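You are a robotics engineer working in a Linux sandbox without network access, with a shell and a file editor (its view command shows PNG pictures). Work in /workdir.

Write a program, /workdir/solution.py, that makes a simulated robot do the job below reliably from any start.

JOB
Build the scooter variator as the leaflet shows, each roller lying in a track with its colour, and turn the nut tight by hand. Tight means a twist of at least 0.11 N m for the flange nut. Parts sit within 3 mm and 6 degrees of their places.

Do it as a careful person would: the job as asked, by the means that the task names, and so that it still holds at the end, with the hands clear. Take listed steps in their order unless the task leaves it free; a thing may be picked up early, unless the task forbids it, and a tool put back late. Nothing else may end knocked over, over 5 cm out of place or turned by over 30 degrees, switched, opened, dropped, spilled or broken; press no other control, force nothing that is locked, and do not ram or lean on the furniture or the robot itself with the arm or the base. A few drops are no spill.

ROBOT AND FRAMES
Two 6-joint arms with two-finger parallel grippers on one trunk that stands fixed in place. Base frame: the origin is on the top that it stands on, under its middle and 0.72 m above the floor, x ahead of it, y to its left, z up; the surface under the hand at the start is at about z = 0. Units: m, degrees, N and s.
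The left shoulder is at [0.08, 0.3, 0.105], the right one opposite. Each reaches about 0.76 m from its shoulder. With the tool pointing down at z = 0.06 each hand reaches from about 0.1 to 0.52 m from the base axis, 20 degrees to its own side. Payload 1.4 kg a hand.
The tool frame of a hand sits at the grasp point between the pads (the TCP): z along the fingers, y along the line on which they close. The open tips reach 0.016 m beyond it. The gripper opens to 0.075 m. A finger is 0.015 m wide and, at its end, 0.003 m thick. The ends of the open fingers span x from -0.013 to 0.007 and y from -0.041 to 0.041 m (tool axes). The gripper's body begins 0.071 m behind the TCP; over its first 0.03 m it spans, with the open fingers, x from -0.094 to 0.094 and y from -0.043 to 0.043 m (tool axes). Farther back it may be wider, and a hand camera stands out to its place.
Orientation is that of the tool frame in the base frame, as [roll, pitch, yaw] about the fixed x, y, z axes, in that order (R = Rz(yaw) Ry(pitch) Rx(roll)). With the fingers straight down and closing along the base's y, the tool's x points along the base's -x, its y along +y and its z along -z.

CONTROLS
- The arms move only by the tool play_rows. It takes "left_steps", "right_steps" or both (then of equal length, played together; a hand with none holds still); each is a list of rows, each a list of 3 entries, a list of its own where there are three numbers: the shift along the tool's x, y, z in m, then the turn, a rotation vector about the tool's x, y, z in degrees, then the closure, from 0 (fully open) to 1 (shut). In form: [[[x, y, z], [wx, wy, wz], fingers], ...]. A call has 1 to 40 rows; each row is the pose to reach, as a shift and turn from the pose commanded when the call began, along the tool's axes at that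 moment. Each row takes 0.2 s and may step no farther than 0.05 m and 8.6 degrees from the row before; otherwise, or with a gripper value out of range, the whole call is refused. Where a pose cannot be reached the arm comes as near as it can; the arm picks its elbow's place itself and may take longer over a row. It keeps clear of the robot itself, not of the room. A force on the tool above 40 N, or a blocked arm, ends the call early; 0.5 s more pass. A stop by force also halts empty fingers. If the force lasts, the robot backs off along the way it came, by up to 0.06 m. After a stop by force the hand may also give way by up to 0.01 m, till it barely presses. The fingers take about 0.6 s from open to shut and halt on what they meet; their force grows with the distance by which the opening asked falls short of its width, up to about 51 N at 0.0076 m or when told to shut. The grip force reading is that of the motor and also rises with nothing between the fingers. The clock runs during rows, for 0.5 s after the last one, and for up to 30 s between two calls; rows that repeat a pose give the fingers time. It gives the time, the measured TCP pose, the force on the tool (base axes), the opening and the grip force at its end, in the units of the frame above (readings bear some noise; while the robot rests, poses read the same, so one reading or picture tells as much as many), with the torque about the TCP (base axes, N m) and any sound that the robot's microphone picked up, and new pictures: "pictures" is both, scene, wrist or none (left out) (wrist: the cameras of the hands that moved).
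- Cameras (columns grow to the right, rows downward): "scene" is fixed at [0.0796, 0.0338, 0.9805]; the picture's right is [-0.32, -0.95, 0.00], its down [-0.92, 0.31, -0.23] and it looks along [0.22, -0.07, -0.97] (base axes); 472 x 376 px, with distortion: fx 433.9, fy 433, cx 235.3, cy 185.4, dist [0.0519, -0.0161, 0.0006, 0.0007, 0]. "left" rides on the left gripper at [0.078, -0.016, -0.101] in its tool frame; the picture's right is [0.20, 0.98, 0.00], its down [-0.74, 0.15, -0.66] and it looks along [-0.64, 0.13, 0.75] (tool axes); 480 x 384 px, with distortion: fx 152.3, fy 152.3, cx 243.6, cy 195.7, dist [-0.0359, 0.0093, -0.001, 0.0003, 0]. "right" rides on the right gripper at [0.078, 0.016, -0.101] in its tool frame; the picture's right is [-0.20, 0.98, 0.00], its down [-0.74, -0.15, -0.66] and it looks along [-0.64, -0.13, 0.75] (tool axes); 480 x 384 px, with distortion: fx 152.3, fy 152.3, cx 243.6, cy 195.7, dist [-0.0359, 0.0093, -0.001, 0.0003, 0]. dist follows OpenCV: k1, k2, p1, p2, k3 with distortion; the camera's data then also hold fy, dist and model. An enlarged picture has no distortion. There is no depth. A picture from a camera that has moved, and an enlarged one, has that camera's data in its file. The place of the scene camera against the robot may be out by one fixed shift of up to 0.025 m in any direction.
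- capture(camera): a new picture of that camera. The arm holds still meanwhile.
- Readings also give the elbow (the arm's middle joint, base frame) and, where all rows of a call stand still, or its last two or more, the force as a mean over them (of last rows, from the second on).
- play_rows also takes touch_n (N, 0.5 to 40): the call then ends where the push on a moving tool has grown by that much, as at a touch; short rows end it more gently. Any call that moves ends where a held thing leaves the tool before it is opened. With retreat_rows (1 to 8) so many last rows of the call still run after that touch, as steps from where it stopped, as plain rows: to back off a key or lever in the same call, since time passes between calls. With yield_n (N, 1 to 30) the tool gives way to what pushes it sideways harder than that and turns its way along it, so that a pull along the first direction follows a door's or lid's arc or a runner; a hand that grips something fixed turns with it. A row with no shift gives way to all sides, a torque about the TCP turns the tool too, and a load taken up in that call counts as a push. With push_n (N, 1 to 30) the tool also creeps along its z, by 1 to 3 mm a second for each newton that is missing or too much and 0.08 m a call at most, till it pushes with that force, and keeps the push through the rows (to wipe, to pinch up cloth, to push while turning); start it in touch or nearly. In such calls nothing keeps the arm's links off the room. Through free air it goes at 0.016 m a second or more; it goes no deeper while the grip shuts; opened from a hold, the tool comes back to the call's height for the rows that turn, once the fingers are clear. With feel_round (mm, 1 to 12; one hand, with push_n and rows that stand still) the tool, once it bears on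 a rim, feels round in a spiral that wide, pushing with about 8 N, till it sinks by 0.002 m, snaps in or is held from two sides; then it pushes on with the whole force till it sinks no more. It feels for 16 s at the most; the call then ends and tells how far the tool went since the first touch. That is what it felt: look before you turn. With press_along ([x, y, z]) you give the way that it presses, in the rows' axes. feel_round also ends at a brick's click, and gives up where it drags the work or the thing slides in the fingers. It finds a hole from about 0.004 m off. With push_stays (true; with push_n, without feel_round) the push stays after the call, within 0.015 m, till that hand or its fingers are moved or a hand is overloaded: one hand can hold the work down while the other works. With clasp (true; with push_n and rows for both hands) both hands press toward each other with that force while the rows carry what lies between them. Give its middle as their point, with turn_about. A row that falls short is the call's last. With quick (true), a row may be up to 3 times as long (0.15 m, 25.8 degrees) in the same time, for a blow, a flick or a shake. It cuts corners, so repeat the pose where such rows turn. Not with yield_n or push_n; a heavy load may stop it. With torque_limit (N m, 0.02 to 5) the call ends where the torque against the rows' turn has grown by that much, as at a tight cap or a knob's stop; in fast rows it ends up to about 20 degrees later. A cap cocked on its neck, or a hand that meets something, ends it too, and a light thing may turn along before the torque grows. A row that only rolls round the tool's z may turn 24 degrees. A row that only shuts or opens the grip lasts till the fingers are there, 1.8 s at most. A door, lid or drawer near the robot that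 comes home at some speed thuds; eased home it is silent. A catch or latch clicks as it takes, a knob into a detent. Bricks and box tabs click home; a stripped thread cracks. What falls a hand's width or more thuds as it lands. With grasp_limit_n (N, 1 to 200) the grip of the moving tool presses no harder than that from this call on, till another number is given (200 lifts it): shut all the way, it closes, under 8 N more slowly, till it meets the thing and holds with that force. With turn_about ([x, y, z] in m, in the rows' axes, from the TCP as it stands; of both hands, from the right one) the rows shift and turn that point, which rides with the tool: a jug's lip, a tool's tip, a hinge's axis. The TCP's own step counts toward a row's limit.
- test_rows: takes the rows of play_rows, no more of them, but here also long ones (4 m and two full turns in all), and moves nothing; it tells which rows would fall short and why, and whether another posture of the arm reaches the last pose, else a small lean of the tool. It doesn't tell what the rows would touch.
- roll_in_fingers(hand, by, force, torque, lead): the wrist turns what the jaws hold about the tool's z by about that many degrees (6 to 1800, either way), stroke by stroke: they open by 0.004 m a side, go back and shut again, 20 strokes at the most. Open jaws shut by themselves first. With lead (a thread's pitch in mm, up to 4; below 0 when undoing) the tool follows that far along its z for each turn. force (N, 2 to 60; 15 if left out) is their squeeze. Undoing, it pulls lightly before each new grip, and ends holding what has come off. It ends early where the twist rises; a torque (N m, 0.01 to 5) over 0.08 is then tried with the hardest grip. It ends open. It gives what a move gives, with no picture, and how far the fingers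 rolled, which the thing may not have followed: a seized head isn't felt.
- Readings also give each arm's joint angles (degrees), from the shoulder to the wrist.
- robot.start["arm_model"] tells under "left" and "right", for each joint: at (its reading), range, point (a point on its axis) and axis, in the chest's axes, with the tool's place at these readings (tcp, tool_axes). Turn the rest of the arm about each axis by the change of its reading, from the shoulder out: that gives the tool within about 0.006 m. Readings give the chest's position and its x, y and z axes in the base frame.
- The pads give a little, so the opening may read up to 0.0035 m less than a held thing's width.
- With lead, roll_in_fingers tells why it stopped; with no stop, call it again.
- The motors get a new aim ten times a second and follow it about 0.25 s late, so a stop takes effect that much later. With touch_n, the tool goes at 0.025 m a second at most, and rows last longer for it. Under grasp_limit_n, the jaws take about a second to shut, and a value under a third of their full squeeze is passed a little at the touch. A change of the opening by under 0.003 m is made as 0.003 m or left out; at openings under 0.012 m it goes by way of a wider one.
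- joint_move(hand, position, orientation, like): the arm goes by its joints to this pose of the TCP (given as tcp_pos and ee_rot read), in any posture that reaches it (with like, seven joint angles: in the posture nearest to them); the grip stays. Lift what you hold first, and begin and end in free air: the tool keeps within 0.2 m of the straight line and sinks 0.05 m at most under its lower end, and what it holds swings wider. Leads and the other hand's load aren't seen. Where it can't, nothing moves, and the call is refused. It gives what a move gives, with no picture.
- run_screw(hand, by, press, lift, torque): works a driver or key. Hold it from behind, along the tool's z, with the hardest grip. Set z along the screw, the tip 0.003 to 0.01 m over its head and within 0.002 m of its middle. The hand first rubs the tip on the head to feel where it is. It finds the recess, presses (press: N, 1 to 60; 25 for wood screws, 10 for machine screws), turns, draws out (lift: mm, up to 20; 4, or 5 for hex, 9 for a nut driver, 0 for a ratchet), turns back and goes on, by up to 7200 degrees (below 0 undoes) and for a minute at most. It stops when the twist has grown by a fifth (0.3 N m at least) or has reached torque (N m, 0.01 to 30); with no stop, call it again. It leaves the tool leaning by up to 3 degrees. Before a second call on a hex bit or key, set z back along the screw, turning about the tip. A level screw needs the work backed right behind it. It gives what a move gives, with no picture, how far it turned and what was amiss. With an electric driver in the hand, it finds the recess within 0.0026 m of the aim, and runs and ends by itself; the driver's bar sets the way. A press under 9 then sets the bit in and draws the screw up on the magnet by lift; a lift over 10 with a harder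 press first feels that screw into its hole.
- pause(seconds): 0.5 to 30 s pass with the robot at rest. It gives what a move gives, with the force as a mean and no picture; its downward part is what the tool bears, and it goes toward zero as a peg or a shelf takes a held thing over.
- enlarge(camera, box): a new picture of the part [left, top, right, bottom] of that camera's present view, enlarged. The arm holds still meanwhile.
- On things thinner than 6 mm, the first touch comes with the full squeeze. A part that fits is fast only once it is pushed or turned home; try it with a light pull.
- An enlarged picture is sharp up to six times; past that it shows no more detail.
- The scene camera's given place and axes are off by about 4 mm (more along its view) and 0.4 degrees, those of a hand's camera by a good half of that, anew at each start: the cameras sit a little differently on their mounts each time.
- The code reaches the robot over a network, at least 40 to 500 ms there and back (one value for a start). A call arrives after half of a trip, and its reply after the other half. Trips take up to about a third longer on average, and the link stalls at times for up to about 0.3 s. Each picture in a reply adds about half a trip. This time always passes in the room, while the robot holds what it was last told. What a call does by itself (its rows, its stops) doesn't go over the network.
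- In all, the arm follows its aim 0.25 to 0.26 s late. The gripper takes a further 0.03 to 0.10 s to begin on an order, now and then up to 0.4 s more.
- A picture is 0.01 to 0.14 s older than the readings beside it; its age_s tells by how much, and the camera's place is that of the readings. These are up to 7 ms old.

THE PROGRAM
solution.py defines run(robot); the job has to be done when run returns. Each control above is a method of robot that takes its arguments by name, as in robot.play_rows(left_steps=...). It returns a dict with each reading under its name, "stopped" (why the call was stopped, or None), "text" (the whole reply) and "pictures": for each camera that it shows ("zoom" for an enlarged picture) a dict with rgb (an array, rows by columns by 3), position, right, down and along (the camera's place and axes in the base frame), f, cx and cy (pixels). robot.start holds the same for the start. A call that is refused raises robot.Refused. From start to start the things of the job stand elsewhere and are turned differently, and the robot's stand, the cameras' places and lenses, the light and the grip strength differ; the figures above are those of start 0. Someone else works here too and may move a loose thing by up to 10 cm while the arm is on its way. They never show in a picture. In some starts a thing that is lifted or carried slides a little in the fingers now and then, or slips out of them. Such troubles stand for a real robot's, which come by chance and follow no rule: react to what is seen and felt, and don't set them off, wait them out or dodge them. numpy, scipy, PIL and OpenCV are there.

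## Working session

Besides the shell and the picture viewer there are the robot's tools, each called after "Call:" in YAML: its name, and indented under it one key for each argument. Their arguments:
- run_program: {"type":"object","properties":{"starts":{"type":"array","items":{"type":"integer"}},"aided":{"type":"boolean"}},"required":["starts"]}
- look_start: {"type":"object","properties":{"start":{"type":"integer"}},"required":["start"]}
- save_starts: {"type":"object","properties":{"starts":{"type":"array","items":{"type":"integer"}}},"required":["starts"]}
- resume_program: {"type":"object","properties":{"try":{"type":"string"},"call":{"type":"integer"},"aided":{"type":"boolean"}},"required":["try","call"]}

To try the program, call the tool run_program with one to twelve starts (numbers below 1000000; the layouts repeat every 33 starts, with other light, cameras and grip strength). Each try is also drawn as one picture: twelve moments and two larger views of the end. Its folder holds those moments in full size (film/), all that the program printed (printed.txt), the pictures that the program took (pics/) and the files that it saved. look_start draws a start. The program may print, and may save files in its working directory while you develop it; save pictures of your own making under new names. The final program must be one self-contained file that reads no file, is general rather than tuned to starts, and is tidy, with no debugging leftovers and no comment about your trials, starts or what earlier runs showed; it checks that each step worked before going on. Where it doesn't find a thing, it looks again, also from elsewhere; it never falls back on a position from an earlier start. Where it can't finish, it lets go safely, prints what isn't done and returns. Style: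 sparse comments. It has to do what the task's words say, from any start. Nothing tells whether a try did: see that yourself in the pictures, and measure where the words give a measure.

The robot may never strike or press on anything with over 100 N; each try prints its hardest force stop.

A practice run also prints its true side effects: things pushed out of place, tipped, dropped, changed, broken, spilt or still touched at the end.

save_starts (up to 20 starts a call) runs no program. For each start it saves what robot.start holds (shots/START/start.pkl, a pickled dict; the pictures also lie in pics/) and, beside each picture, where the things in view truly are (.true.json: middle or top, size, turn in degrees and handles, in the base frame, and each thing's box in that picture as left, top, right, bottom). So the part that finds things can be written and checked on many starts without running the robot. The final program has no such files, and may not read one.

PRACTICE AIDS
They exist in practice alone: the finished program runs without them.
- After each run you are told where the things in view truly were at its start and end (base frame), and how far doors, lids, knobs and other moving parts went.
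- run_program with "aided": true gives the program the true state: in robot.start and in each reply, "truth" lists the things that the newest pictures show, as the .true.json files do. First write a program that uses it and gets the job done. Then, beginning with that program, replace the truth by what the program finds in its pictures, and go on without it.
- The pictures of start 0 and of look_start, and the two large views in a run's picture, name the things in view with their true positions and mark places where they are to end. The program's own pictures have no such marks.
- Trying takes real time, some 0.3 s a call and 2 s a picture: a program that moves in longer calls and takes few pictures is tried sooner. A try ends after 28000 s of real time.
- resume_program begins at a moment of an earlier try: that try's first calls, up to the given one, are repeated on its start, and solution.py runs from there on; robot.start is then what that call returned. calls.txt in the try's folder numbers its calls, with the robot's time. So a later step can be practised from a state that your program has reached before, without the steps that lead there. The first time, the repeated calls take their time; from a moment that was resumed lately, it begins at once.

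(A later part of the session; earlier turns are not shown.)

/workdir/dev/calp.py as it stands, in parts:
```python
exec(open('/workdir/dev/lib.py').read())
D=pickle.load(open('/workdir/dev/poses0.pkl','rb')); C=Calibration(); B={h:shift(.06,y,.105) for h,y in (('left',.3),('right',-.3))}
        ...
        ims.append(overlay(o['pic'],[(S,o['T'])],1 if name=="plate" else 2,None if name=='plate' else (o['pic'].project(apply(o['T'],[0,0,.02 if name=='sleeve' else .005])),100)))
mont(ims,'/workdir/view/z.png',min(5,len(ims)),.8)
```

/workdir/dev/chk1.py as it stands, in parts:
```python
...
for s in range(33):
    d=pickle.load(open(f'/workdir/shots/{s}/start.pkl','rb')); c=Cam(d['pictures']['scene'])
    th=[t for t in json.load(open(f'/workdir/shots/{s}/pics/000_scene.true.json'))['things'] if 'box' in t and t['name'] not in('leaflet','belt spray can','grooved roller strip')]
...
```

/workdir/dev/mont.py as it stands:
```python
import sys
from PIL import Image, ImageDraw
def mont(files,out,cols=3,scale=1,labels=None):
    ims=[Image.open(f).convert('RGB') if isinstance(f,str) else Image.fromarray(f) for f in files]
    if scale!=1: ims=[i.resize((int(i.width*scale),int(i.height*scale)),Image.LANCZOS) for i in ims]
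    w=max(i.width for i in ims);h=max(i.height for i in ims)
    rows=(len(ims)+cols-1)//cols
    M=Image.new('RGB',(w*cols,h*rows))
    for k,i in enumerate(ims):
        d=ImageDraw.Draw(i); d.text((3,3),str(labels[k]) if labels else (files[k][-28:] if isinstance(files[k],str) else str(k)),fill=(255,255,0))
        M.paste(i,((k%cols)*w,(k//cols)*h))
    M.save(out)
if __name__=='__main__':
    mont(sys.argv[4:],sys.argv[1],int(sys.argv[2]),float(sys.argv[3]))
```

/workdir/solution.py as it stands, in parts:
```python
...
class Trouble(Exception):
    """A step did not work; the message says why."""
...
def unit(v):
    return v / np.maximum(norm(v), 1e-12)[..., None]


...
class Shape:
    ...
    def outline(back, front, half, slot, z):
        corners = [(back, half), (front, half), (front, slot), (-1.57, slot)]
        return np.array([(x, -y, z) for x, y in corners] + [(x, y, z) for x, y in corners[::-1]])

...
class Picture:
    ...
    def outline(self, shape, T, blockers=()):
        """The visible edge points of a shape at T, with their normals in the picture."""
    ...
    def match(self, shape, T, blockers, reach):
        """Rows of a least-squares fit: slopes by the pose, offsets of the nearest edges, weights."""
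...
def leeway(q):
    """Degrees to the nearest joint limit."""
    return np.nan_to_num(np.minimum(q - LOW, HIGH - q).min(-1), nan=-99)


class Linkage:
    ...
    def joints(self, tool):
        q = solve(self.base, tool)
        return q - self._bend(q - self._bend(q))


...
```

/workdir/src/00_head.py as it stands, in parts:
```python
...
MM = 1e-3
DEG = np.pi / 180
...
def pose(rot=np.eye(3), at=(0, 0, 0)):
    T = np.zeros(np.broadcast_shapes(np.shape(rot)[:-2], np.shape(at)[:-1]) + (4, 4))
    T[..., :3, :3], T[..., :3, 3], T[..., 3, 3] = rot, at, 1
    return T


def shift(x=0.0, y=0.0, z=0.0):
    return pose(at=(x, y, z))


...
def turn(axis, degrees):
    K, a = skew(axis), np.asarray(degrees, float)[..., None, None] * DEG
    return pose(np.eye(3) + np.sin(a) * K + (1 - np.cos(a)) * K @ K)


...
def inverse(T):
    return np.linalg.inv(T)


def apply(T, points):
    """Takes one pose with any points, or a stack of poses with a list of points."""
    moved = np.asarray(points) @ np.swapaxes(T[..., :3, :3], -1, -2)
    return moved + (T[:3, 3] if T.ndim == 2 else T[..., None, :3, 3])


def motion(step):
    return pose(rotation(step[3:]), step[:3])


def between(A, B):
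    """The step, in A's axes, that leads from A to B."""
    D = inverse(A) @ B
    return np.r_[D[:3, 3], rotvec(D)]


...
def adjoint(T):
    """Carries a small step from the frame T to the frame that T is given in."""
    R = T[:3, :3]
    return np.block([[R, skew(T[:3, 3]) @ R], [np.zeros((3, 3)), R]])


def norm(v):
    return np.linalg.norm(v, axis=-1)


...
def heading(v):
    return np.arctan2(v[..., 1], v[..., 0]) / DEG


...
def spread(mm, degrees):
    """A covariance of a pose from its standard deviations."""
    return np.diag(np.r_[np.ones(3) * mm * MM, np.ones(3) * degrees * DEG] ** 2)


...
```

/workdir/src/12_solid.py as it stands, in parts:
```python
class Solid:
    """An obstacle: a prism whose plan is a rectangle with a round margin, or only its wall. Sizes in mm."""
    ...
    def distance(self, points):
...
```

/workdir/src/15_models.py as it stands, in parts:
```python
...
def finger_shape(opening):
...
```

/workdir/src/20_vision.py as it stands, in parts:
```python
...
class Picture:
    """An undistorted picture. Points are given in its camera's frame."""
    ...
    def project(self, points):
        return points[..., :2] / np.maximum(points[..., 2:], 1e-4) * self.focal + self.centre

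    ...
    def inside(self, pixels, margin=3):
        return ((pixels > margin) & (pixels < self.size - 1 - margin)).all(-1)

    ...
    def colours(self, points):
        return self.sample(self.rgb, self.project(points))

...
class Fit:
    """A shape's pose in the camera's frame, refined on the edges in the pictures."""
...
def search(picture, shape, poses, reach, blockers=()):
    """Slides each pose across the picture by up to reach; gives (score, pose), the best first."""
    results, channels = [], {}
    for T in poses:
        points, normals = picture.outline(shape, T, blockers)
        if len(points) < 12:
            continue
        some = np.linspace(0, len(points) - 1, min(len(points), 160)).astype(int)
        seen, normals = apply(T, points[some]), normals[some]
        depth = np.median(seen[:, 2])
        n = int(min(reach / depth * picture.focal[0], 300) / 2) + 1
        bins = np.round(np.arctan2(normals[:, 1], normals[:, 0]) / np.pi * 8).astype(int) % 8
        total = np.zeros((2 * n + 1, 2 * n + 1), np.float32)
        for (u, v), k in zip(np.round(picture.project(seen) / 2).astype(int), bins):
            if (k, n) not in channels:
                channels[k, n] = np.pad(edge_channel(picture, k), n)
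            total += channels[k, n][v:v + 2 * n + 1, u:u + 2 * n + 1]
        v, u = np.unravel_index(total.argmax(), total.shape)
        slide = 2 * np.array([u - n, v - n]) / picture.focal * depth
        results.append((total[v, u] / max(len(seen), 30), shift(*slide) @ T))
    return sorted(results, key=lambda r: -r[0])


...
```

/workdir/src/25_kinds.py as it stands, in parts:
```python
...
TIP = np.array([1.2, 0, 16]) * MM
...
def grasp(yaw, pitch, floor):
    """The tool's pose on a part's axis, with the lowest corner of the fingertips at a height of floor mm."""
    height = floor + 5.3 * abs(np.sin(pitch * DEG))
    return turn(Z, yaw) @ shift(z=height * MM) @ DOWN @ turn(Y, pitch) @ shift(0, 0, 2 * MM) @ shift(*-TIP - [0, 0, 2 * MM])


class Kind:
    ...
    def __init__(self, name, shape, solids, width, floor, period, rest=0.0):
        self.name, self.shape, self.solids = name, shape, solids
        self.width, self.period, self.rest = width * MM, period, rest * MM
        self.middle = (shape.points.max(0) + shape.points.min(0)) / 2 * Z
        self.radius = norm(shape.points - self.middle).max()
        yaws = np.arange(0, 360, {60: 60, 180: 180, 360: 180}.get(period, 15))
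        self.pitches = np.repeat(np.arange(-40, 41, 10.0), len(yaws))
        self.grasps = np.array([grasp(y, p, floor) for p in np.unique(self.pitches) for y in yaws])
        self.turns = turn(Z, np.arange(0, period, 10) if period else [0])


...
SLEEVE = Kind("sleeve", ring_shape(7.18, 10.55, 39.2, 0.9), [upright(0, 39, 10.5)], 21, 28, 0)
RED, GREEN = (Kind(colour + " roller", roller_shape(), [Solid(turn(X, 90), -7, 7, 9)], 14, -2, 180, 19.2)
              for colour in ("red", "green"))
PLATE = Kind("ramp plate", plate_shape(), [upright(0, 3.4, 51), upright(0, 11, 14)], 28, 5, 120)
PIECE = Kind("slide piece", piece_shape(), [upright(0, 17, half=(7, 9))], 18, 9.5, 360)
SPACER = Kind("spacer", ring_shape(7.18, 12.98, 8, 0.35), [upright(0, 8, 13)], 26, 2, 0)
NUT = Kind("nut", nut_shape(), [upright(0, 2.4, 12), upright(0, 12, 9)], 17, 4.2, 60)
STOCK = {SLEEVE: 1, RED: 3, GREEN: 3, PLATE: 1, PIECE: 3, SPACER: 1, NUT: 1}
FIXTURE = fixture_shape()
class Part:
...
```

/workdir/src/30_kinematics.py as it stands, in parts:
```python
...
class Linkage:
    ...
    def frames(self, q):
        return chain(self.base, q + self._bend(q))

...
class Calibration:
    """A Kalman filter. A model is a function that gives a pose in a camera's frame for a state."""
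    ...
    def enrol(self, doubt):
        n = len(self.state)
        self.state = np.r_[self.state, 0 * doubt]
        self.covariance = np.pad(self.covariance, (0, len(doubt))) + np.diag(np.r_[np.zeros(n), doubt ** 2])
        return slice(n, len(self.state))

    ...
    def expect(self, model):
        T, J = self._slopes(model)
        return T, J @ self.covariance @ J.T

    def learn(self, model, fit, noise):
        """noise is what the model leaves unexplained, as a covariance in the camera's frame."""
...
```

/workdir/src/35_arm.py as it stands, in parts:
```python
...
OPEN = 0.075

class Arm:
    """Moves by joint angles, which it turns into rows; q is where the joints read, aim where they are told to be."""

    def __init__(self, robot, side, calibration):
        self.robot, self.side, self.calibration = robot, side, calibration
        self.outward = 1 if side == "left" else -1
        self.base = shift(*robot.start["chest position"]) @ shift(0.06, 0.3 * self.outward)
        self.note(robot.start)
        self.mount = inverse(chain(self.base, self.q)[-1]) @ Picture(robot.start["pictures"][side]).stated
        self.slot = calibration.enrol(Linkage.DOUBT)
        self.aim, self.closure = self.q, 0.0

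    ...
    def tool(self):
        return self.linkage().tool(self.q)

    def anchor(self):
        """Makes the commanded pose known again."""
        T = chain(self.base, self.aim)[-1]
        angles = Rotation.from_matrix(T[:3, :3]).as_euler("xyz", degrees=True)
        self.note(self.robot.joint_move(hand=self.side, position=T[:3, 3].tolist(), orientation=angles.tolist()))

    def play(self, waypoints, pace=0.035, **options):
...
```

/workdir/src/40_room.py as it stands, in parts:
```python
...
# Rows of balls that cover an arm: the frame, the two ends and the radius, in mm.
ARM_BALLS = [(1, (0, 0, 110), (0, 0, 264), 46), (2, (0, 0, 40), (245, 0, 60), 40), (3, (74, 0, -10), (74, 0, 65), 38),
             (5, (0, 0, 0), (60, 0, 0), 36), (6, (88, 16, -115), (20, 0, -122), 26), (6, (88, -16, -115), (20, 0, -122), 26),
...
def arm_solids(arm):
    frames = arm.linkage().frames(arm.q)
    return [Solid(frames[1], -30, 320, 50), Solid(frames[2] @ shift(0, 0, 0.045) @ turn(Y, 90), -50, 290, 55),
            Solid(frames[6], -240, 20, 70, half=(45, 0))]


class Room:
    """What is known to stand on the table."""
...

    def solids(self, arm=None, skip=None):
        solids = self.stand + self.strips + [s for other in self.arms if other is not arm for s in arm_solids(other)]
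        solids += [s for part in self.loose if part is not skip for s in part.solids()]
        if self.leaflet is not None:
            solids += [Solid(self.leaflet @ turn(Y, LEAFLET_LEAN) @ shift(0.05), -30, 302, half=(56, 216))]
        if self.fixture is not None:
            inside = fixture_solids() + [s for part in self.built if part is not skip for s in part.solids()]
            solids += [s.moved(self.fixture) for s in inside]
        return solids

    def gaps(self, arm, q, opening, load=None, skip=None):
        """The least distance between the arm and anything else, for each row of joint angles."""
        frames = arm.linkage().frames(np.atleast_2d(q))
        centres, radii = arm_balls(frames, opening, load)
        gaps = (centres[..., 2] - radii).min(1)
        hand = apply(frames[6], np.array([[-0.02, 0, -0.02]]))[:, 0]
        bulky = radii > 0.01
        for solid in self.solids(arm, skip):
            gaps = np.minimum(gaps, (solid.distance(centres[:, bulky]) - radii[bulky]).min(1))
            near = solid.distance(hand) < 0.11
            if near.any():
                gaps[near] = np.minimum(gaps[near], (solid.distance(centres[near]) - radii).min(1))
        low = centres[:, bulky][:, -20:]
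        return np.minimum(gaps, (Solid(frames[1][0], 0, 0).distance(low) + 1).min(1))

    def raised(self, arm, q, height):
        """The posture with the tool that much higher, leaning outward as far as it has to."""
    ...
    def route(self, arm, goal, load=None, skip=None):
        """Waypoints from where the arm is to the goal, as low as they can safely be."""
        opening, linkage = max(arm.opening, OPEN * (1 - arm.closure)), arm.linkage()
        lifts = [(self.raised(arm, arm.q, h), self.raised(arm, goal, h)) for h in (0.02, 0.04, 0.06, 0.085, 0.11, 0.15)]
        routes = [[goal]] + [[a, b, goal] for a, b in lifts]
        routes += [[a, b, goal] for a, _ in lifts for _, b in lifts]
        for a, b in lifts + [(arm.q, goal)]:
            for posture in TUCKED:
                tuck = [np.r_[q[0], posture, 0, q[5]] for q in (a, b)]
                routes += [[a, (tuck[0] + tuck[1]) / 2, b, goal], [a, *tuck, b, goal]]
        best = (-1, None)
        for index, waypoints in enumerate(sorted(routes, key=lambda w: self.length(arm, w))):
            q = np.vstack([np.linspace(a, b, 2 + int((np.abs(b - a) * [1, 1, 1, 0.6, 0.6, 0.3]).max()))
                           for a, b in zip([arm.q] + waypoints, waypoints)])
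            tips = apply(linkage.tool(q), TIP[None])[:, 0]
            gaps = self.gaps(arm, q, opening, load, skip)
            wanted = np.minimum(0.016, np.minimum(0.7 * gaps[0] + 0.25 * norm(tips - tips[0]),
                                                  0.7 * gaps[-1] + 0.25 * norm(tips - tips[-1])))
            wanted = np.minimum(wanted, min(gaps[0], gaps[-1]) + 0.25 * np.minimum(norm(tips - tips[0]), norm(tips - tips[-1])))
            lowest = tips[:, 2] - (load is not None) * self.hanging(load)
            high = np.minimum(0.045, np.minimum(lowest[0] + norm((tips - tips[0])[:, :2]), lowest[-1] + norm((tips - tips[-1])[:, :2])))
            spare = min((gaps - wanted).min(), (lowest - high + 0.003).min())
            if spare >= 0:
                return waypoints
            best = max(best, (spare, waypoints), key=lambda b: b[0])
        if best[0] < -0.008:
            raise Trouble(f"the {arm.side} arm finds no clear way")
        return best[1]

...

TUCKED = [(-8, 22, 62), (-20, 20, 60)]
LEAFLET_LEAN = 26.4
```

```bash
cd /workdir; export OMP_NUM_THREADS=1; python3 - <<'E'
s=open('src/40_room.py').read()
s=s.replace('''        low = centres[:, bulky][:, -20:]
        return np.minimum(gaps, (Solid(frames[1][0], 0, 0).distance(low) + 1).min(1))
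''','''        return gaps
''').replace('(1, (0, 0, 110), (0, 0, 264), 46)','(1, (0, 0, 160), (0, 0, 264), 46)').replace('TUCKED = [(-8, 22, 62), (-20, 20, 60)]','TUCKED = [(-8, 22, 62), (-15, 10, 75), (-30, 30, 70)]')
open('src/40_room.py','w').write(s)
s=open('src/25_kinds.py').read()
s=s.replace("@ turn(Y, pitch) @ shift(0, 0, 2 * MM) @ shift(*-TIP - [0, 0, 2 * MM])","@ turn(Y, pitch) @ shift(*-TIP)")
open('src/25_kinds.py','w').write(s)
E
cat > src/33_eye.py <<'E'


# ---------------------------------------------------------------- cameras

class Eye:
    """A camera whose true pose the calibration learns."""
    NOISE = spread(0.35, 0.1)

    def __init__(self, robot, name, calibration):
        self.robot, self.name, self.calibration = robot, name, calibration
        self.lens = Picture(robot.start["pictures"][name])

    def blockers(self):
        return []

    def capture(self):
        return Picture(self.robot.capture(camera=self.name)["pictures"][self.name])

    def zoom(self, point, radius):
        seen, size = apply(inverse(self.camera()), point), self.lens.size
        half = size / 2 * np.clip(radius * norm(seen) / seen[2] ** 2 * self.lens.focal[1] / (size[1] / 2), 1 / 6, 1)
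        centre = np.clip(self.lens.project(seen), half, size - half)
        box = np.round([centre - half, centre + half]).astype(int).ravel().tolist()
        return Picture(self.robot.enlarge(camera=self.name, box=box)["pictures"]["zoom"])

    def onto(self, point, height):
        """Where the line of sight through a point meets that height."""
        eye = self.camera()[:3, 3]
        return eye + (point - eye) * (height - eye[2]) / (point[2] - eye[2])

    def doubt(self, T):
        """How unsure the camera's own pose makes a thing at T."""
        seen, covariance = self.calibration.expect(lambda state: inverse(self.camera(state)) @ T)
        carry = adjoint(inverse(seen))
        return covariance + carry @ self.NOISE @ carry.T

    def locate(self, picture, shape, poses, reach, blockers=(), tries=2):
        """Fits a shape that stands near one of these poses, at the same height."""
        camera, blockers = self.camera(), self.blockers() + list(blockers)
        middle = shape.points.mean(0)
        fits = []
        found = search(picture, shape, inverse(camera) @ poses, reach, blockers)
        for score, seen, start in found[:tries]:
            height = apply(camera @ start, middle)[2]
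            for again in True, False:
                point = apply(camera @ seen, middle)
                T = shift(*self.onto(point, height) - point) @ camera @ seen
                seen = inverse(camera) @ T
                if again:
                    seen = (search(picture, shape, [seen], reach / 2, blockers) or [(0, seen)])[0][1]
            if not fits:
                doubt = self.doubt(T)
            upright_doubt = adjoint(pose(T[:3, :3].T)) @ spread([10, 10, 0.3], [0.3, 0.3, 10]) @ adjoint(pose(T[:3, :3]))
            fits.append(Fit([picture], shape, seen, seen, doubt + upright_doubt, blockers))
        return max(fits, key=lambda fit: fit.share, default=None)


class SceneCamera(Eye):
    NOISE = spread(1, 0.05)

    def __init__(self, robot, calibration):
        super().__init__(robot, "scene", calibration)
        self.slot = calibration.enrol(np.r_[[12 * MM] * 3, [0.4 * DEG] * 3])

    def camera(self, state=None):
        return self.lens.stated @ motion((self.calibration.state if state is None else state)[self.slot])
E
python3 - <<'E'
s=open('/workdir/src/20_vision.py').read()
s=s.replace("results.append((total[v, u] / max(len(seen), 30), shift(*slide) @ T))","results.append((total[v, u] / max(len(seen), 30), shift(*slide) @ T, T))").replace("gives (score, pose), the best first","gives (score, slid pose, pose), the best first")
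open('/workdir/src/20_vision.py','w').write(s)
s=open('/workdir/src/35_arm.py').read()
s=s.replace("class Arm:","class Arm(Eye):").replace('''        self.robot, self.side, self.calibration = robot, side, calibration
''','''        super().__init__(robot, side, calibration)
''').replace('Picture(robot.start["pictures"][side]).stated','self.lens.stated').replace('self.side','self.name').replace('self.aim, self.closure = self.q, 0.0','self.aim, self.closure, self.load = self.q, 0.0, None')
s=s.replace('''    def anchor(self):''','''    def camera(self, state=None):
        linkage = self.linkage(state)
        return linkage.tool(self.q) @ linkage.mount

    def blockers(self):
        return [(finger_shape(self.opening), inverse(self.linkage().mount), 1 * MM)]

    def anchor(self):''')
s+='''
    def grip(self, opening, **options):
        self.closure = float(np.clip(1 - opening / OPEN, 0, 1))
        return self.play([self.aim], **options)

    def measure_fingers(self):
        """Learns where the camera sits against the fingers."""
        def model(state):
            return inverse(self.linkage(state).mount)

        for opening in 0.024, OPEN:
            self.grip(opening)
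            picture, shape = self.zoom(apply(self.tool(), -0.006 * Z), 0.022 + opening / 2.6), finger_shape(opening)
            T, covariance = self.calibration.expect(model)
            carry = adjoint(inverse(T))
            noise = spread([0.1, 0.1, 0.3 if opening == OPEN else 2], 0.05)
            fit = Fit([picture], shape, search(picture, shape, [T], 0.007)[0][1], T, covariance + carry @ noise @ carry.T, reach=8)
            if fit.share > 0.5:
                self.calibration.learn(model, fit, noise)
        return fit.share > 0.5
'''
open('/workdir/src/35_arm.py','w').write(s)
s=open('/workdir/src/40_room.py').read().replace('arm.side','arm.name'); open('/workdir/src/40_room.py','w').write(s)
E
cat > src/50_survey.py <<'E'


# ---------------------------------------------------------------- finding things

CELL = 0.002
GRID = np.stack(np.meshgrid(np.arange(-0.16, 0.8, CELL), np.arange(-0.86, 0.8, CELL), [0.008], indexing="ij"), -1)[:, :, 0]


def tint(rgb):
    logs = np.log(rgb + 6)
    return np.stack([logs[..., 0] - logs[..., 1], logs[..., 2] - logs[..., 1]], -1)


def redness(rgb):
    return np.clip((tint(rgb)[..., 0] - 0.55) / 0.3, 0, 1)


def greenness(rgb):
    return np.clip((-tint(rgb).max(-1) - 0.22) / 0.2, 0, 1)


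def blurred(image, sigma):
    return cv2.GaussianBlur(image.astype(np.float32), (0, 0), sigma / CELL)


class Chart:
    """A picture laid flat on the table, with how unlike the table each cell is."""

    def __init__(self, picture, camera):
        seen, sight = apply(inverse(camera), GRID), GRID - camera[:3, 3]
        self.valid = picture.inside(picture.project(seen)) & (seen[..., 2] > 0.03) & (-sight[..., 2] > 0.3 * norm(sight))
        self.rgb = picture.colours(seen)
        tints, level = tint(self.rgb), np.log(self.rgb.mean(-1) + 6)
        middle = self.valid & (GRID[..., 0] > 0) & (GRID[..., 0] < 0.5) & (np.abs(GRID[..., 1]) < 0.6)
        coloured = tints[middle & (norm(tints) > 0.15)]
        counts = cv2.blur(np.histogram2d(*coloured.T, 60, [(-1.5, 1.5)] * 2)[0], (3, 3))
        usual = np.array(np.unravel_index(counts.argmax(), counts.shape)) / 20 - 1.475
        odd = np.clip((norm(tints - usual) / max(norm(usual), 0.3) - 0.35) / 0.35, 0, 1)
        table = self.valid * (1 - odd)
        darker = blurred(level * table, 0.02) / (blurred(table, 0.02) + 1e-6) - level
        self.odd = np.maximum(odd, np.clip((darker - 0.25) / 0.3, 0, 1))

    def spots(self, image, size, least):
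        """Places where a blob of about that radius stands out, the clearest first."""
        near, far = (blurred(image * self.valid, s) / (blurred(self.valid, s) + 1e-6) for s in (0.6 * size, 1.6 * size))
        response = (near - far) * self.valid
        peaks = (response > least) & (response >= cv2.dilate(response, np.ones((2 * int(size / CELL) + 1,) * 2)))
        return GRID[peaks][np.argsort(-response[peaks])]

    def at(self, image, points):
        """Values at points of the table; NaN where it isn't seen."""
        i, j = (np.round((points[..., k] - GRID[0, 0, k]) / CELL).astype(int).clip(0, GRID.shape[k] - 1) for k in (0, 1))
        return np.where(self.valid[i, j], image[i, j], np.nan)


class Survey:
    """Finds the fixture, the leaflet and the loose parts, and keeps the calibration up to date."""

    def __init__(self, robot):
        self.calibration = Calibration()
        self.arms = [Arm(robot, side, self.calibration) for side in ("left", "right")]
        self.scene = SceneCamera(robot, self.calibration)
        self.slot = self.calibration.enrol(np.array([0.05, 0.05, 0.3]))
        self.room, self.first_fixture, self.charts = Room(self.arms), None, []

    def fixture(self, state=None):
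        x, y, yaw = (self.calibration.state if state is None else state)[self.slot]
        return self.first_fixture @ shift(x, y) @ turn(Z, yaw / DEG)

    def hidden(self, eye, points):
        """Which points lie behind something that is known, but for loose parts."""
        start = eye.camera()[:3, 3]
        rays = points[:, None] + np.linspace(0, 1, 150)[:, None] ** 2 * (start - points[:, None])
        solids = self.room.solids(eye, loose=False)
        return np.min([s.distance(rays).min(1) for s in solids], 0) < 0.002

    def learn_fixture(self, eye, fit):
        self.calibration.learn(lambda state: inverse(eye.camera(state)) @ self.fixture(state), fit, eye.NOISE)
        self.room.fixture = self.fixture()

    def built_blockers(self, seen):
        return [(part.kind.shape, seen @ part.pose, 0.7 * MM) for part in self.room.built]

    def find_fixture(self, eye, chart):
        spots = chart.spots(chart.odd, 0.07, 0.2)
        spots = np.array([eye.onto(spot, 0.025) for spot in spots if 0.1 < spot[0] < 0.6]).reshape(-1, 3)
        for spot in spots[~self.hidden(eye, spots)][:4]:
            picture = eye.zoom(spot, 0.13)
            fit = eye.locate(picture, FIXTURE, shift(*spot[:2]) @ turn(Z, np.arange(0, 360, 5)), 0.04, tries=6)
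            if fit and fit.share > 0.5 and fit.count > 300:
                T = eye.camera() @ fit.pose
                self.first_fixture = shift(*T[:2, 3]) @ turn(Z, heading(T[:3, 0]))
                self.learn_fixture(eye, fit)
                return True
        return False

    def find_leaflet(self):
        """Sets the leaflet's lower edge and sides where paper meets table in all charts."""
        def rim(inset):
            up = np.array([np.sin(LEAFLET_LEAN * DEG), 0, np.cos(LEAFLET_LEAN * DEG)])
            front = [y * Y + (inset * up if inset > 0 else inset * X) for y in np.linspace(-0.2, 0.2, 14)]
            return np.array(front + [side * (0.21 - inset) * Y + s * up for side in (-1, 1) for s in np.linspace(0.01, 0.2, 7)])

        def scores(places):
            T, total = pose(at=places * [1, 1, 0]) @ turn(Z, places[:, 2]), 0
            for chart, eye in self.charts:
                sides = []
                for points in apply(T, rim(inset)), apply(T, rim(-inset)):
                    sides.append(chart.at(chart.odd, eye + (points - eye) * (GRID[0, 0, 2] - eye[2]) / (points[..., 2:] - eye[2])))
                total += np.nansum(sides[0] - sides[1], 1)
            return total

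        best = np.array([0.52, 0, 0])
        for inset, spans in (0.014, [(0.18, 0.012), (0.6, 0.012), (30, 3)]), (0.005, [(0.016, 0.002), (0.03, 0.003), (4, 1)]):
            places = best + np.stack(np.meshgrid(*[np.arange(-a, a + b / 2, b) for a, b in spans]), -1).reshape(-1, 3)
            total = scores(places)
            best = places[total > total.max() - 0.5]
            best = best[norm((best - best[0]) * [1, 1, 0]) < 0.03].mean(0)
        if total.max() > 10:
            self.room.leaflet = shift(*best[:2]) @ turn(Z, best[2])
        return total.max()

    def missing(self):
        known = [part.kind for part in self.room.loose + self.room.built]
        return [kind for kind, count in STOCK.items() if known.count(kind) < count]

    def identify(self, eye, spot, kinds):
        picture, found = eye.zoom(spot, kinds[0].radius + 0.022), []
        for kind in kinds:
            place = eye.onto(spot, kind.rest + kind.middle[2] * (1.7 if kind is SLEEVE else 1))
            fit = eye.locate(picture, kind.shape, shift(*place[:2], kind.rest) @ kind.turns, 0.014)
            if fit:
                found.append((fit.share, Part(kind, eye.camera() @ fit.pose)))
        share, part = max(found, key=lambda f: f[0], default=(0, None))
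        return part if share > 0.55 else None

    def find_parts(self, eye, chart):
        red, green = redness(chart.rgb), greenness(chart.rgb)
        brass = np.clip((-tint(chart.rgb)[..., 1] - 0.25) / 0.2, 0, 1) * (1 - green) * (1 - red)
        for image, size, kinds in [(red, 0.01, [RED]), (green, 0.01, [GREEN]), (brass, 0.045, [PLATE]),
                                   (chart.odd, 0.01, [SLEEVE, PIECE, SPACER, NUT])]:
            spots, misses = chart.spots(image, size, 0.22), 0
            spots = spots[np.min([norm((spots - arm.base[:3, 3])[:, :2]) for arm in self.arms], 0) < 0.62]
            for spot in spots[~self.hidden(eye, spots)]:
                if not set(kinds) & set(self.missing()) or misses >= 5:
                    break
                known = [s for part in self.room.loose for s in part.solids()] + self.room.strips * (len(kinds) > 1)
                ray = np.array([eye.onto(spot, z) for z in np.arange(0.002, 0.04, 0.004)])
                if any(s.distance(ray).min() < 0.006 for s in known):
                    continue
                part = self.identify(eye, spot, kinds)
                misses += part is None
                if part and part.kind in self.missing() and all(norm(part.middle() - p.middle()) > 0.012 for p in self.room.loose):
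                    self.room.loose.append(part)
                    if part.kind.rest:
                        self.room.strips.append(Solid(part.pose, -19, -6.5, half=(22, 30)))
E
python3 - <<'E'
s=open('/workdir/src/40_room.py').read()
s=s.replace('''    def solids(self, arm=None, skip=None):
        solids = self.stand + self.strips + [s for other in self.arms if other is not arm for s in arm_solids(other)]
        solids += [s for part in self.loose if part is not skip for s in part.solids()]
''','''    def solids(self, arm=None, skip=None, loose=True):
        solids = self.stand + [s for other in self.arms if other is not arm for s in arm_solids(other)]
        if loose:
            solids += self.strips + [s for part in self.loose if part is not skip for s in part.solids()]
''').replace("Solid(self.leaflet @ turn(Y, LEAFLET_LEAN) @ shift(0.05), -30, 302, half=(56, 216))","Solid(self.leaflet @ turn(Y, LEAFLET_LEAN) @ shift(0.05), -5, 302, half=(54, 216))")
open('/workdir/src/40_room.py','w').write(s)
E
cat > /tmp/a.py <<'E'
exec(open('/workdir/dev/lib.py').read())
import time
ims=[]
for s in range(33):
    st=pickle.load(open(f'/workdir/shots/{s}/start.pkl','rb')); R=type('R',(),dict(start=st)); S=Survey(R); e=S.scene; t0=time.time()
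    e.zoom=lambda *a: e.lens
    ch=Chart(e.lens,e.camera()); ok=S.find_fixture(e,ch); t1=time.time()
    S.charts=[(Chart(x.lens,x.camera()),x.camera()[:3,3]) for x in [e]]; sc=S.find_leaflet(); L=S.room.leaflet
    T={}
    for f in glob.glob(f'/workdir/shots/{s}/pics/*.true.json'):
        for t in json.load(open(f))['things']: T[t['name']]=t
    t=T.get('leaflet'); tl=t and shift(*t['centre'][:2])@turn(Z,t['yaw']+90)@shift(-.0965)
    print(s,ok and (S.fixture()[:2,3],round(heading(S.fixture()[:3,0]),1)),round(sc,1),L is not None and t and (between(tl,L)[[0,1,5]]*[1e3,1e3,1/DEG]).round(),round(t1-t0,1),round(time.time()-t1,1))
    if s in (9,10,19,21):
        im=(ch.rgb*ch.valid[...,None]).astype(np.uint8); im2=np.repeat((ch.odd*ch.valid*255).astype(np.uint8)[...,None],3,2)
        for p in ch.spots(ch.odd,.01,.22):
            cv2.circle(im2,(int((p[1]+.86)/CELL),int((p[0]+.16)/CELL)),9,(255,0,0) if S.hidden(e,p[None])[0] else (0,255,0),1)
        ims+=[np.ascontiguousarray(i[::-1,::-1]) for i in (im,im2)]
mont(ims,'/workdir/view/z.png',4,.6)
E
python3 /tmp/a.py
```

```text
0 (array([0.308, 0.003]), np.float64(-0.1)) 26.9 None 2.8 0.4
1 (array([0.3  , 0.071]), np.float64(0.0)) 26.0 [ 6. 21.  0.] 2.9 0.5
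2 False 23.2 [-18.  12.   0.] 10.7 0.5
3 (array([ 0.307, -0.01 ]), np.float64(-0.2)) 28.0 [ 10. -11.  -0.] 2.8 0.5
4 (array([0.281, 0.074]), np.float64(0.5)) 26.1 [-14.  24.   1.] 2.9 0.5
5 (array([0.286, 0.113]), np.float64(-0.1)) 24.1 [-10.  10.  -0.] 2.8 0.4
6 (array([ 0.287, -0.011]), np.float64(-0.2)) 28.0 [ -8. -12.   0.] 2.7 0.4
7 (array([0.3  , 0.023]), np.float64(-0.2)) 28.0 [ 8. 20.  0.] 2.7 0.4
8 (array([0.306, 0.058]), np.float64(-0.2)) 24.6 [12.  9. -1.] 3.1 0.5
9 (array([0.285, 0.012]), np.float64(0.4)) 27.6 [-12.  14.  -0.] 3.1 0.5
10 (array([ 0.264, -0.188]), np.float64(-0.3)) 15.9 [-35.  10.  -0.] 3.0 0.5
11 (array([ 0.316, -0.109]), np.float64(-0.0)) 22.7 [21. -8.  1.] 2.9 0.5
12 (array([0.31 , 0.004]), np.float64(0.6)) 25.8 [15.  5.  0.] 3.0 0.5
13 (array([0.247, 0.095]), np.float64(0.3)) 23.9 [ 1. -5.  1.] 3.0 0.5
14 (array([0.293, 0.221]), np.float64(-0.1)) 28.0 None 3.0 0.4
15 (array([ 0.221, -0.002]), np.float64(0.1)) 20.0 [-24.  -2.  -0.] 3.0 0.5
16 (array([0.306, 0.089]), np.float64(0.0)) 28.0 [ 12. -10.  -1.] 3.0 0.5
17 (array([ 0.287, -0.013]), np.float64(0.0)) 27.0 None 3.0 0.5
18 (array([0.312, 0.006]), np.float64(-0.5)) 25.0 None 3.0 0.5
19 (array([0.291, 0.11 ]), np.float64(-8.3)) 7.7 False 2.7 0.5
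20 (array([0.302, 0.007]), np.float64(-0.3)) 21.9 [ 3. 10. -0.] 3.1 0.5
21 (array([0.281, 0.058]), np.float64(-0.2)) 16.0 [-19.   5.  -0.] 3.0 0.5
22 (array([ 0.189, -0.022]), np.float64(0.3)) 17.3 None 3.1 0.5
23 (array([ 0.28 , -0.084]), np.float64(-0.3)) 20.7 [-14.  15.   0.] 3.1 0.5
24 (array([0.223, 0.099]), np.float64(0.0)) 20.0 [-24.  -3.   0.] 3.0 0.5
25 (array([ 0.316, -0.005]), np.float64(-0.3)) 26.0 None 3.0 0.5
26 (array([ 0.289, -0.015]), np.float64(0.3)) 28.0 [ -6. -16.   1.] 3.1 0.5
27 (array([0.283, 0.084]), np.float64(0.1)) 24.0 [-13. -17.  -0.] 3.1 0.4
28 (array([ 0.291, -0.107]), np.float64(0.4)) 22.2 [-3. -6.  1.] 3.3 0.5
29 (array([0.256, 0.145]), np.float64(0.4)) 17.0 [11. -7.  0.] 3.2 0.5
30 (array([0.239, 0.065]), np.float64(-0.1)) 22.0 [-6. 12.  0.] 3.0 0.5
31 (array([0.306, 0.004]), np.float64(0.1)) 20.0 [9. 7. 0.] 3.3 0.5
32 (array([0.297, 0.109]), np.float64(-0.4)) 20.5 [1. 1. 0.] 3.3 0.5
```

View /workdir/view/z.png

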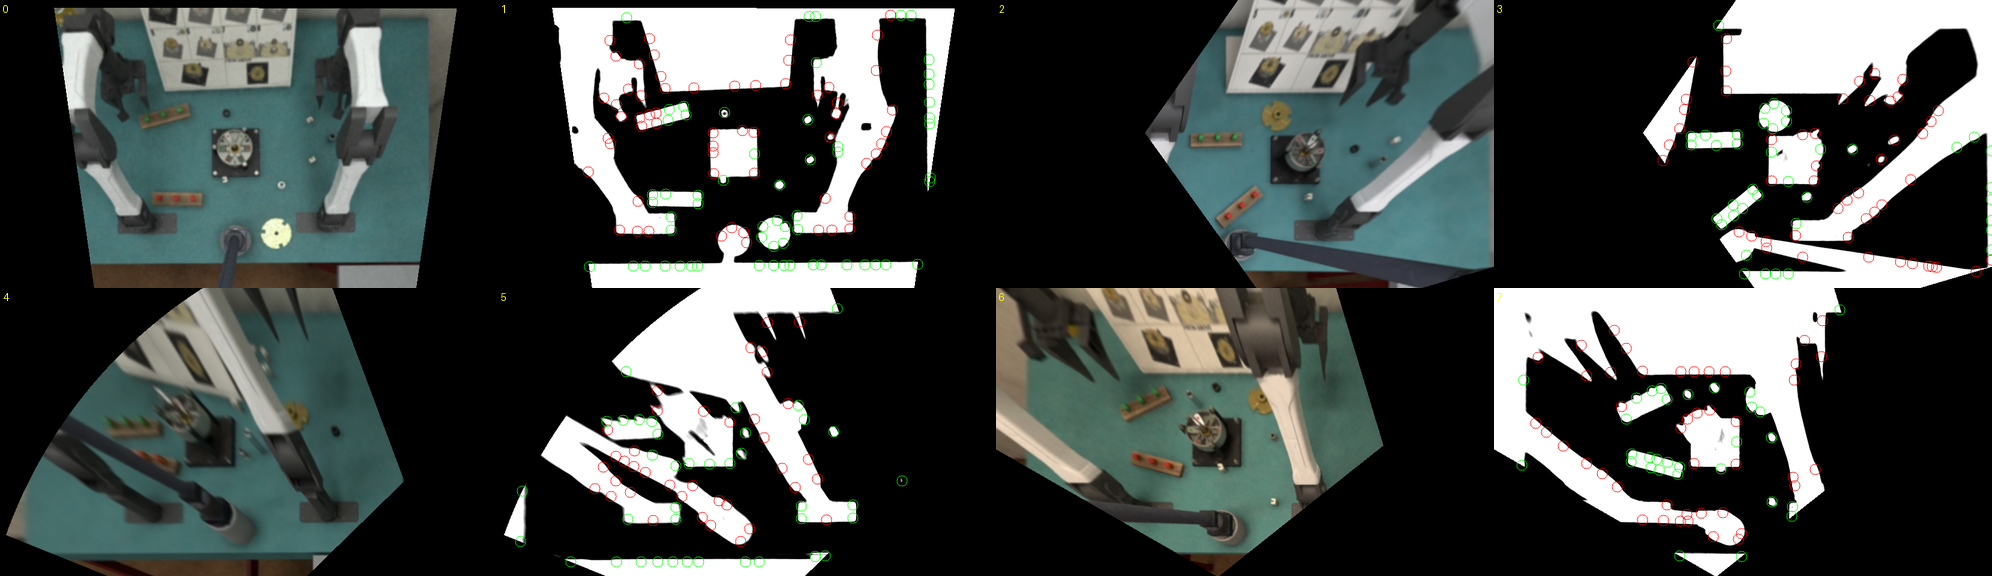

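```bash
cd /workdir; export OMP_NUM_THREADS=1; python3 - <<'E'
s=open('src/50_survey.py').read()
s=s.replace("chart.spots(image, size, 0.22), 0","chart.spots(image, size, 0.255), 0")
s=s.replace('''CELL = 0.002
''','''LOOKOUT = (-25, 15, 80)
CELL = 0.002
''')
s+='''
    def travel(self, arm, q, skip=None):
        for other in self.arms:
            if other is not arm:
                self.park(other)
        arm.follow(self.room.route(arm, q, arm.load, skip))

    def park(self, arm):
        q = np.r_[60 * arm.outward, LOOKOUT, 0, 0]
        if np.abs(arm.aim - q).max() > 1:
            arm.follow(self.room.route(arm, q, arm.load))

    def lookouts(self):
        """Brings one camera after the other to where it overlooks the table."""
        for arm in self.arms:
            self.park(arm)
        yield self.scene
        for swings in (-45, 0, -85, 55), (-20, -65, 25):
            for arm in self.arms[::-1]:
                for swing in swings:
                    self.travel(arm, np.r_[swing * arm.outward, LOOKOUT, 0, 0])
                    yield arm

    def sight_fixture(self, eye, picture):
        """The fixture's pose as this picture shows it, or None."""
        T, covariance = self.calibration.expect(lambda state: inverse(eye.camera(state)) @ self.fixture(state))
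        carry = adjoint(inverse(T))
        covariance = 4 * (covariance + carry @ eye.NOISE @ carry.T)
        blockers = eye.blockers()
        found = search(picture, FIXTURE, [T], 1.5 * np.sqrt(np.trace(covariance[:3, :3])), blockers + self.built_blockers(T))
        if found:
            fit = Fit([picture], FIXTURE, found[0][1], T, covariance, blockers + self.built_blockers(found[0][1]), reach=7)
            if fit.share > 0.5 and fit.count > 40:
                self.learn_fixture(eye, fit)
                return eye.camera() @ fit.pose
        return None

    def viewpoints(self, arm, target, distances):
        """Postures on the near side from which the camera has the target in clear view."""
        linkage = arm.linkage()
        turns = turn(Z, np.arange(0, 360, 20))[:, None, None] @ DOWN @ turn(Y, [-30, -15, 0, 15])[:, None] @ turn(X, [-20, 0, 20])
        sight = apply(linkage.mount, unit(np.array([0, 0.3, 1])) * np.array(distances)[:, None])
        q = linkage.joints((shift(*target) @ turns.reshape(-1, 1, 4, 4) @ pose(at=-sight)).reshape(-1, 4, 4))
        q = q[leeway(q) > 6]
        tools = linkage.tool(q)
        q = q[(tools[:, 0, 3] < target[0] + 0.02) & (tools[:, 2, 3] > 0.09)]
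        return q[self.room.gaps(arm, q, OPEN) > 0.03] if len(q) else q

    def calibrate(self, arm):
        """Looks at the fixture from postures that differ as much as they can."""
        middle = apply(self.fixture(), 0.03 * Z)
        swing = np.clip(heading(middle - arm.base[:3, 3]), -85, 85)
        taken, seen = [np.r_[swing, LOOKOUT, 0, 0]], 0
        for _ in range(7):
            self.travel(arm, taken[-1])
            seen += self.sight_fixture(arm, arm.zoom(middle, 0.13 if len(taken) == 1 else 0.1)) is not None
            if len(taken) == 1:
                self.wide.append((arm.capture(), arm, arm.q))
            q = self.viewpoints(arm, middle, [0.17, 0.22, 0.3, 0.38])
            if not len(q):
                break
            taken.append(q[norm((q[:, None] - taken) * [1, 1, 1, 1, 1, 0.5]).min(1).argmax()])
        return seen

    def begin(self):
        for arm in self.arms:
            arm.anchor()
            arm.follow([self.room.raised(arm, arm.q, 0.02), np.r_[arm.q[0], LOOKOUT, 0, 0]])
            for swing in 0, -25, 25, -50:
                arm.follow([np.r_[swing * arm.outward, LOOKOUT, 0, 0]])
                if arm.measure_fingers():
                    break
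            else:
                raise Trouble(f"the {arm.name} camera doesn't show its fingers")
        if not any(self.find_fixture(eye, Chart(eye.capture(), eye.camera())) for eye in self.lookouts()):
            raise Trouble("the fixture was not found")
        self.wide = []
        if not sum(self.calibrate(arm) for arm in self.arms):
            raise Trouble("the hand cameras don't see the fixture")
        for picture, arm, q in self.wide:
            camera = arm.linkage().tool(q) @ arm.linkage().mount
            self.charts.append((Chart(picture, camera), camera[:3, 3]))
        self.find_leaflet()
        self.take_stock()

    def take_stock(self):
        for eye in self.lookouts():
            chart = Chart(eye.capture(), eye.camera())
            if self.room.leaflet is None:
                self.charts.append((chart, eye.camera()[:3, 3]))
                self.find_leaflet()
            self.find_parts(eye, chart)
            if not self.missing():
                break
'''
open('src/50_survey.py','w').write(s)
s=open('src/35_arm.py').read()
s=s.replace('''    def grip(self''','''    def follow(self, waypoints):
        """Passes through the waypoints without cutting their corners."""
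        return self.play([q for q in waypoints for _ in range(2)][:-1], pace=0.04 if self.load is None else 0.025)

    def grip(self''')
open('src/35_arm.py','w').write(s)
E
cat > dev/wrap.py <<'E'


# ======== development only
import pickle, time, os
np.set_printoptions(precision=2, suppress=True, linewidth=170)
_Fit = Fit.__init__
FITS = []
def _overlay(pic, shape, T, bl, label):
    P, N = pic.outline(shape, T, bl)
    im = ((pic.rgb / 255).clip(0, 1) ** .7 * 255).astype(np.uint8)
    if len(P):
        uv = pic.project(apply(T, P)); _, o, w = pic.match(shape, T, bl, 1.5)
        for p, oo, ww in zip(uv, o, w):
            cv2.circle(im, tuple(np.round(p * 16).astype(int)), 9, (255, 255, 0) if ww > .1 and abs(oo) < 1 else (255, 0, 255), -1, cv2.LINE_AA, 4)
    im = np.ascontiguousarray(im[::-1, ::-1]); cv2.putText(im, label, (3, 14), 0, .5, (255, 255, 255), 1)
    return im
def _init(self, pictures, shape, start, prior, covariance, blockers=(), reach=6):
    _Fit(self, pictures, shape, start, prior, covariance, blockers, reach)
    name = next((k.name for k in STOCK if k.shape is shape), 'fixture' if shape is FIXTURE else 'other')
    self.n = len(FITS); FITS.append(name)
    os.makedirs('fits', exist_ok=True)
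    cv2.imwrite(f'fits/{self.n:03d}.jpg', _overlay(pictures[0], shape, self.pose, blockers, f'{self.n} {name} {self.share:.2f} {self.count}')[..., ::-1])
    LOG.append(f'fit {self.n} {name} share {self.share:.2f} n {self.count} moved {between(prior, self.pose) * np.r_[[1e3] * 3, [1 / DEG] * 3]}')
Fit.__init__ = _init
class _Log(list):
    def append(self, s):
        with open('log.txt', 'a') as f: f.write(s + '\n')
LOG = _Log()
def dbg(*a): LOG.append(' '.join(str(x) for x in a))
def mmdeg(s): return np.asarray(s) * np.r_[[1e3] * 3, [1 / DEG] * 3]
E
cat > exp/e7.py <<'E'
def run(robot):
    t=time.time(); S=Survey(robot); S.begin(); F=S.fixture()
    dbg('RES fixture',F[:2,3]*1e3,heading(F[:3,0]),'leaflet',None if S.room.leaflet is None else (S.room.leaflet[:2,3]*1e3,heading(S.room.leaflet[:3,0])),'missing',[k.name for k in S.missing()],'time',time.time()-t,time.process_time())
    for p in S.room.loose: dbg('RES',p.kind.name,p.pose[:3,3]*1e3,round(heading(p.pose[:3,0])))
    for a in S.arms: dbg('RES',a.name,S.calibration.state[a.slot][:9],mmdeg(S.calibration.state[a.slot][9:15]),mmdeg(S.calibration.state[a.slot][15:]))
E
cat src/*.py dev/wrap.py exp/e7.py > solution.py
```

```text
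(no output)
```

Call:
run_program:
  starts: [0,2,19]

```text
start 0: the program ran to its end; ended at 88 s after 64 calls; force stops 0; side effects: none; picture: runs/012_start0/film.png
truly, at the start (base frame, m): long steel sleeve middle [0.471, -0.087, 0.019], turned -13.0 degrees; red roller middle [0.264, 0.239, 0.019], turned -172.0 degrees; red roller middle [0.271, 0.184, 0.019], turned -172.0 degrees; red roller middle [0.279, 0.13, 0.019], turned -172.0 degrees; green roller middle [0.375, 0.282, 0.019], turned -161.0 degrees; green roller middle [0.392, 0.23, 0.019], turned -161.0 degrees; green roller middle [0.41, 0.178, 0.019], turned -161.0 degrees; notched ramp plate middle [0.375, -0.215, 0.006], turned -62.0 degrees; white slide piece middle [0.147, -0.196, 0.009], turned 174.0 degrees; white slide piece middle [0.282, -0.248, 0.009], turned -9.0 degrees; white slide piece middle [0.364, -0.331, 0.009], turned 41.0 degrees; short black spacer middle [0.108, -0.102, 0.004], turned -96.0 degrees; flange nut middle [0.168, -0.154, 0.006], turned -143.0 degrees; grooved roller strip middle [0.392, 0.23, 0.006], turned -71.0 degrees; grooved roller strip middle [0.271, 0.184, 0.006], turned -82.0 degrees; belt spray can middle [0.675, 0.5, 0.095], turned -65.0 degrees
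truly, at the end (base frame, m): long steel sleeve middle [0.471, -0.087, 0.019], turned -13.0 degrees; red roller middle [0.264, 0.239, 0.019], turned -172.0 degrees; red roller middle [0.271, 0.184, 0.019], turned -172.0 degrees; red roller middle [0.279, 0.13, 0.019], turned -172.0 degrees; green roller middle [0.375, 0.282, 0.019], turned -161.0 degrees; green roller middle [0.392, 0.23, 0.019], turned -161.0 degrees; green roller middle [0.41, 0.178, 0.019], turned -161.0 degrees; notched ramp plate middle [0.375, -0.215, 0.006], turned -62.0 degrees; white slide piece middle [0.147, -0.196, 0.009], turned 174.0 degrees; white slide piece middle [0.282, -0.248, 0.009], turned -9.0 degrees; white slide piece middle [0.364, -0.331, 0.009], turned 41.0 degrees; short black spacer middle [0.108, -0.102, 0.004], turned -96.0 degrees; flange nut middle [0.168, -0.154, 0.006], turned -143.0 degrees; grooved roller strip middle [0.271, 0.184, 0.006], turned -82.0 degrees; grooved roller strip middle [0.392, 0.23, 0.006], turned -71.0 degrees

start 2: the program ran to its end; ended at 112 s after 80 calls; force stops 0; side effects: none; picture: runs/012_start2/film.png
truly, at the start (base frame, m): long steel sleeve middle [0.122, -0.155, 0.019], turned -100.0 degrees; red roller middle [0.278, -0.021, 0.019], turned 174.0 degrees; red roller middle [0.272, -0.076, 0.019], turned 174.0 degrees; red roller middle [0.267, -0.131, 0.019], turned 174.0 degrees; green roller middle [0.369, -0.012, 0.019], turned 173.0 degrees; green roller middle [0.362, -0.066, 0.019], turned 173.0 degrees; green roller middle [0.356, -0.121, 0.019], turned 173.0 degrees; notched ramp plate middle [0.306, -0.637, 0.006], turned -71.0 degrees; white slide piece middle [0.4, -0.177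, 0.009], turned -101.0 degrees; white slide piece middle [0.076, -0.64, 0.009], turned -12.0 degrees; white slide piece middle [0.383, -0.286, 0.009], turned -81.0 degrees; short black spacer middle [0.369, -0.448, 0.004], turned 153.0 degrees; flange nut middle [0.184, -0.424, 0.006], turned 21.0 degrees; leaflet middle [0.601, -0.361, 0.133], turned -86.0 degrees; grooved roller strip middle [0.362, -0.066, 0.006], turned -97.0 degrees; grooved roller strip middle [0.272, -0.076, 0.006], turned -96.0 degrees
truly, at the end (base frame, m): long steel sleeve middle [0.122, -0.155, 0.019], turned -100.0 degrees; red roller middle [0.278, -0.021, 0.019], turned 174.0 degrees; red roller middle [0.272, -0.076, 0.019], turned 174.0 degrees; red roller middle [0.267, -0.131, 0.019], turned 174.0 degrees; green roller middle [0.369, -0.012, 0.019], turned 173.0 degrees; green roller middle [0.362, -0.066, 0.019], turned 173.0 degrees; green roller middle [0.356, -0.121, 0.019], turned 173.0 degrees; notched ramp plate middle [0.306, -0.637, 0.006], turned -71.0 degrees; white slide piece middle [0.4, -0.177, 0.009], turned -101.0 degrees; white slide piece middle [0.076, -0.64, 0.009], turned -12.0 degrees; short black spacer middle [0.369, -0.448, 0.004], turned 153.0 degrees; flange nut middle [0.184, -0.424, 0.006], turned 21.0 degrees; grooved roller strip middle [0.272, -0.076, 0.006], turned -96.0 degrees; grooved roller strip middle [0.362, -0.066, 0.006], turned -97.0 degrees; leaflet middle [0.601, -0.361, 0.133], turned -86.0 degrees

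start 19: the program ran to its end; ended at 134 s after 88 calls; force stops 0; side effects: none; picture: runs/012_start19/film.png
truly, at the start (base frame, m): long steel sleeve middle [0.266, -0.075, 0.019], turned -136.0 degrees; red roller middle [0.225, 0.292, 0.019], turned 167.0 degrees; red roller middle [0.213, 0.238, 0.019], turned 167.0 degrees; green roller middle [0.336, 0.408, 0.019], turned -178.0 degrees; green roller middle [0.339, 0.353, 0.019], turned -178.0 degrees; green roller middle [0.341, 0.298, 0.019], turned -178.0 degrees; notched ramp plate middle [0.383, -0.181, 0.006], turned -160.0 degrees; white slide piece middle [0.408, 0.002, 0.009], turned 168.0 degrees; white slide piece middle [0.522, -0.102, 0.009], turned 36.0 degrees; white slide piece middle [0.574, -0.096, 0.009], turned -46.0 degrees; short black spacer middle [0.329, -0.324, 0.004], turned -175.0 degrees; flange nut middle [0.253, -0.016, 0.006], turned -121.0 degrees; grooved roller strip middle [0.338, 0.353, 0.006], turned -88.0 degrees; grooved roller strip middle [0.225, 0.292, 0.006], turned -103.0 degrees; leaflet middle [0.581, 0.174, 0.133], turned -104.0 degrees; belt spray can middle [0.675, 0.6, 0.095], turned -65.0 degrees
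truly, at the end (base frame, m): long steel sleeve middle [0.266, -0.075, 0.019], turned -136.0 degrees; red roller middle [0.238, 0.345, 0.019], turned 167.0 degrees; red roller middle [0.225, 0.292, 0.019], turned 167.0 degrees; red roller middle [0.213, 0.238, 0.019], turned 167.0 degrees; green roller middle [0.336, 0.408, 0.019], turned -178.0 degrees; green roller middle [0.339, 0.353, 0.019], turned -178.0 degrees; green roller middle [0.341, 0.298, 0.019], turned -178.0 degrees; notched ramp plate middle [0.383, -0.181, 0.006], turned -160.0 degrees; white slide piece middle [0.408, 0.002, 0.009], turned 168.0 degrees; white slide piece middle [0.522, -0.102, 0.009], turned 36.0 degrees; white slide piece middle [0.574, -0.096, 0.009], turned -46.0 degrees; short black spacer middle [0.329, -0.324, 0.004], turned -175.0 degrees; flange nut middle [0.253, -0.016, 0.006], turned -121.0 degrees; grooved roller strip middle [0.225, 0.292, 0.006], turned -103.0 degrees; grooved roller strip middle [0.338, 0.353, 0.006], turned -88.0 degrees; leaflet middle [0.581, 0.174, 0.133], turned -104.0 degrees
```

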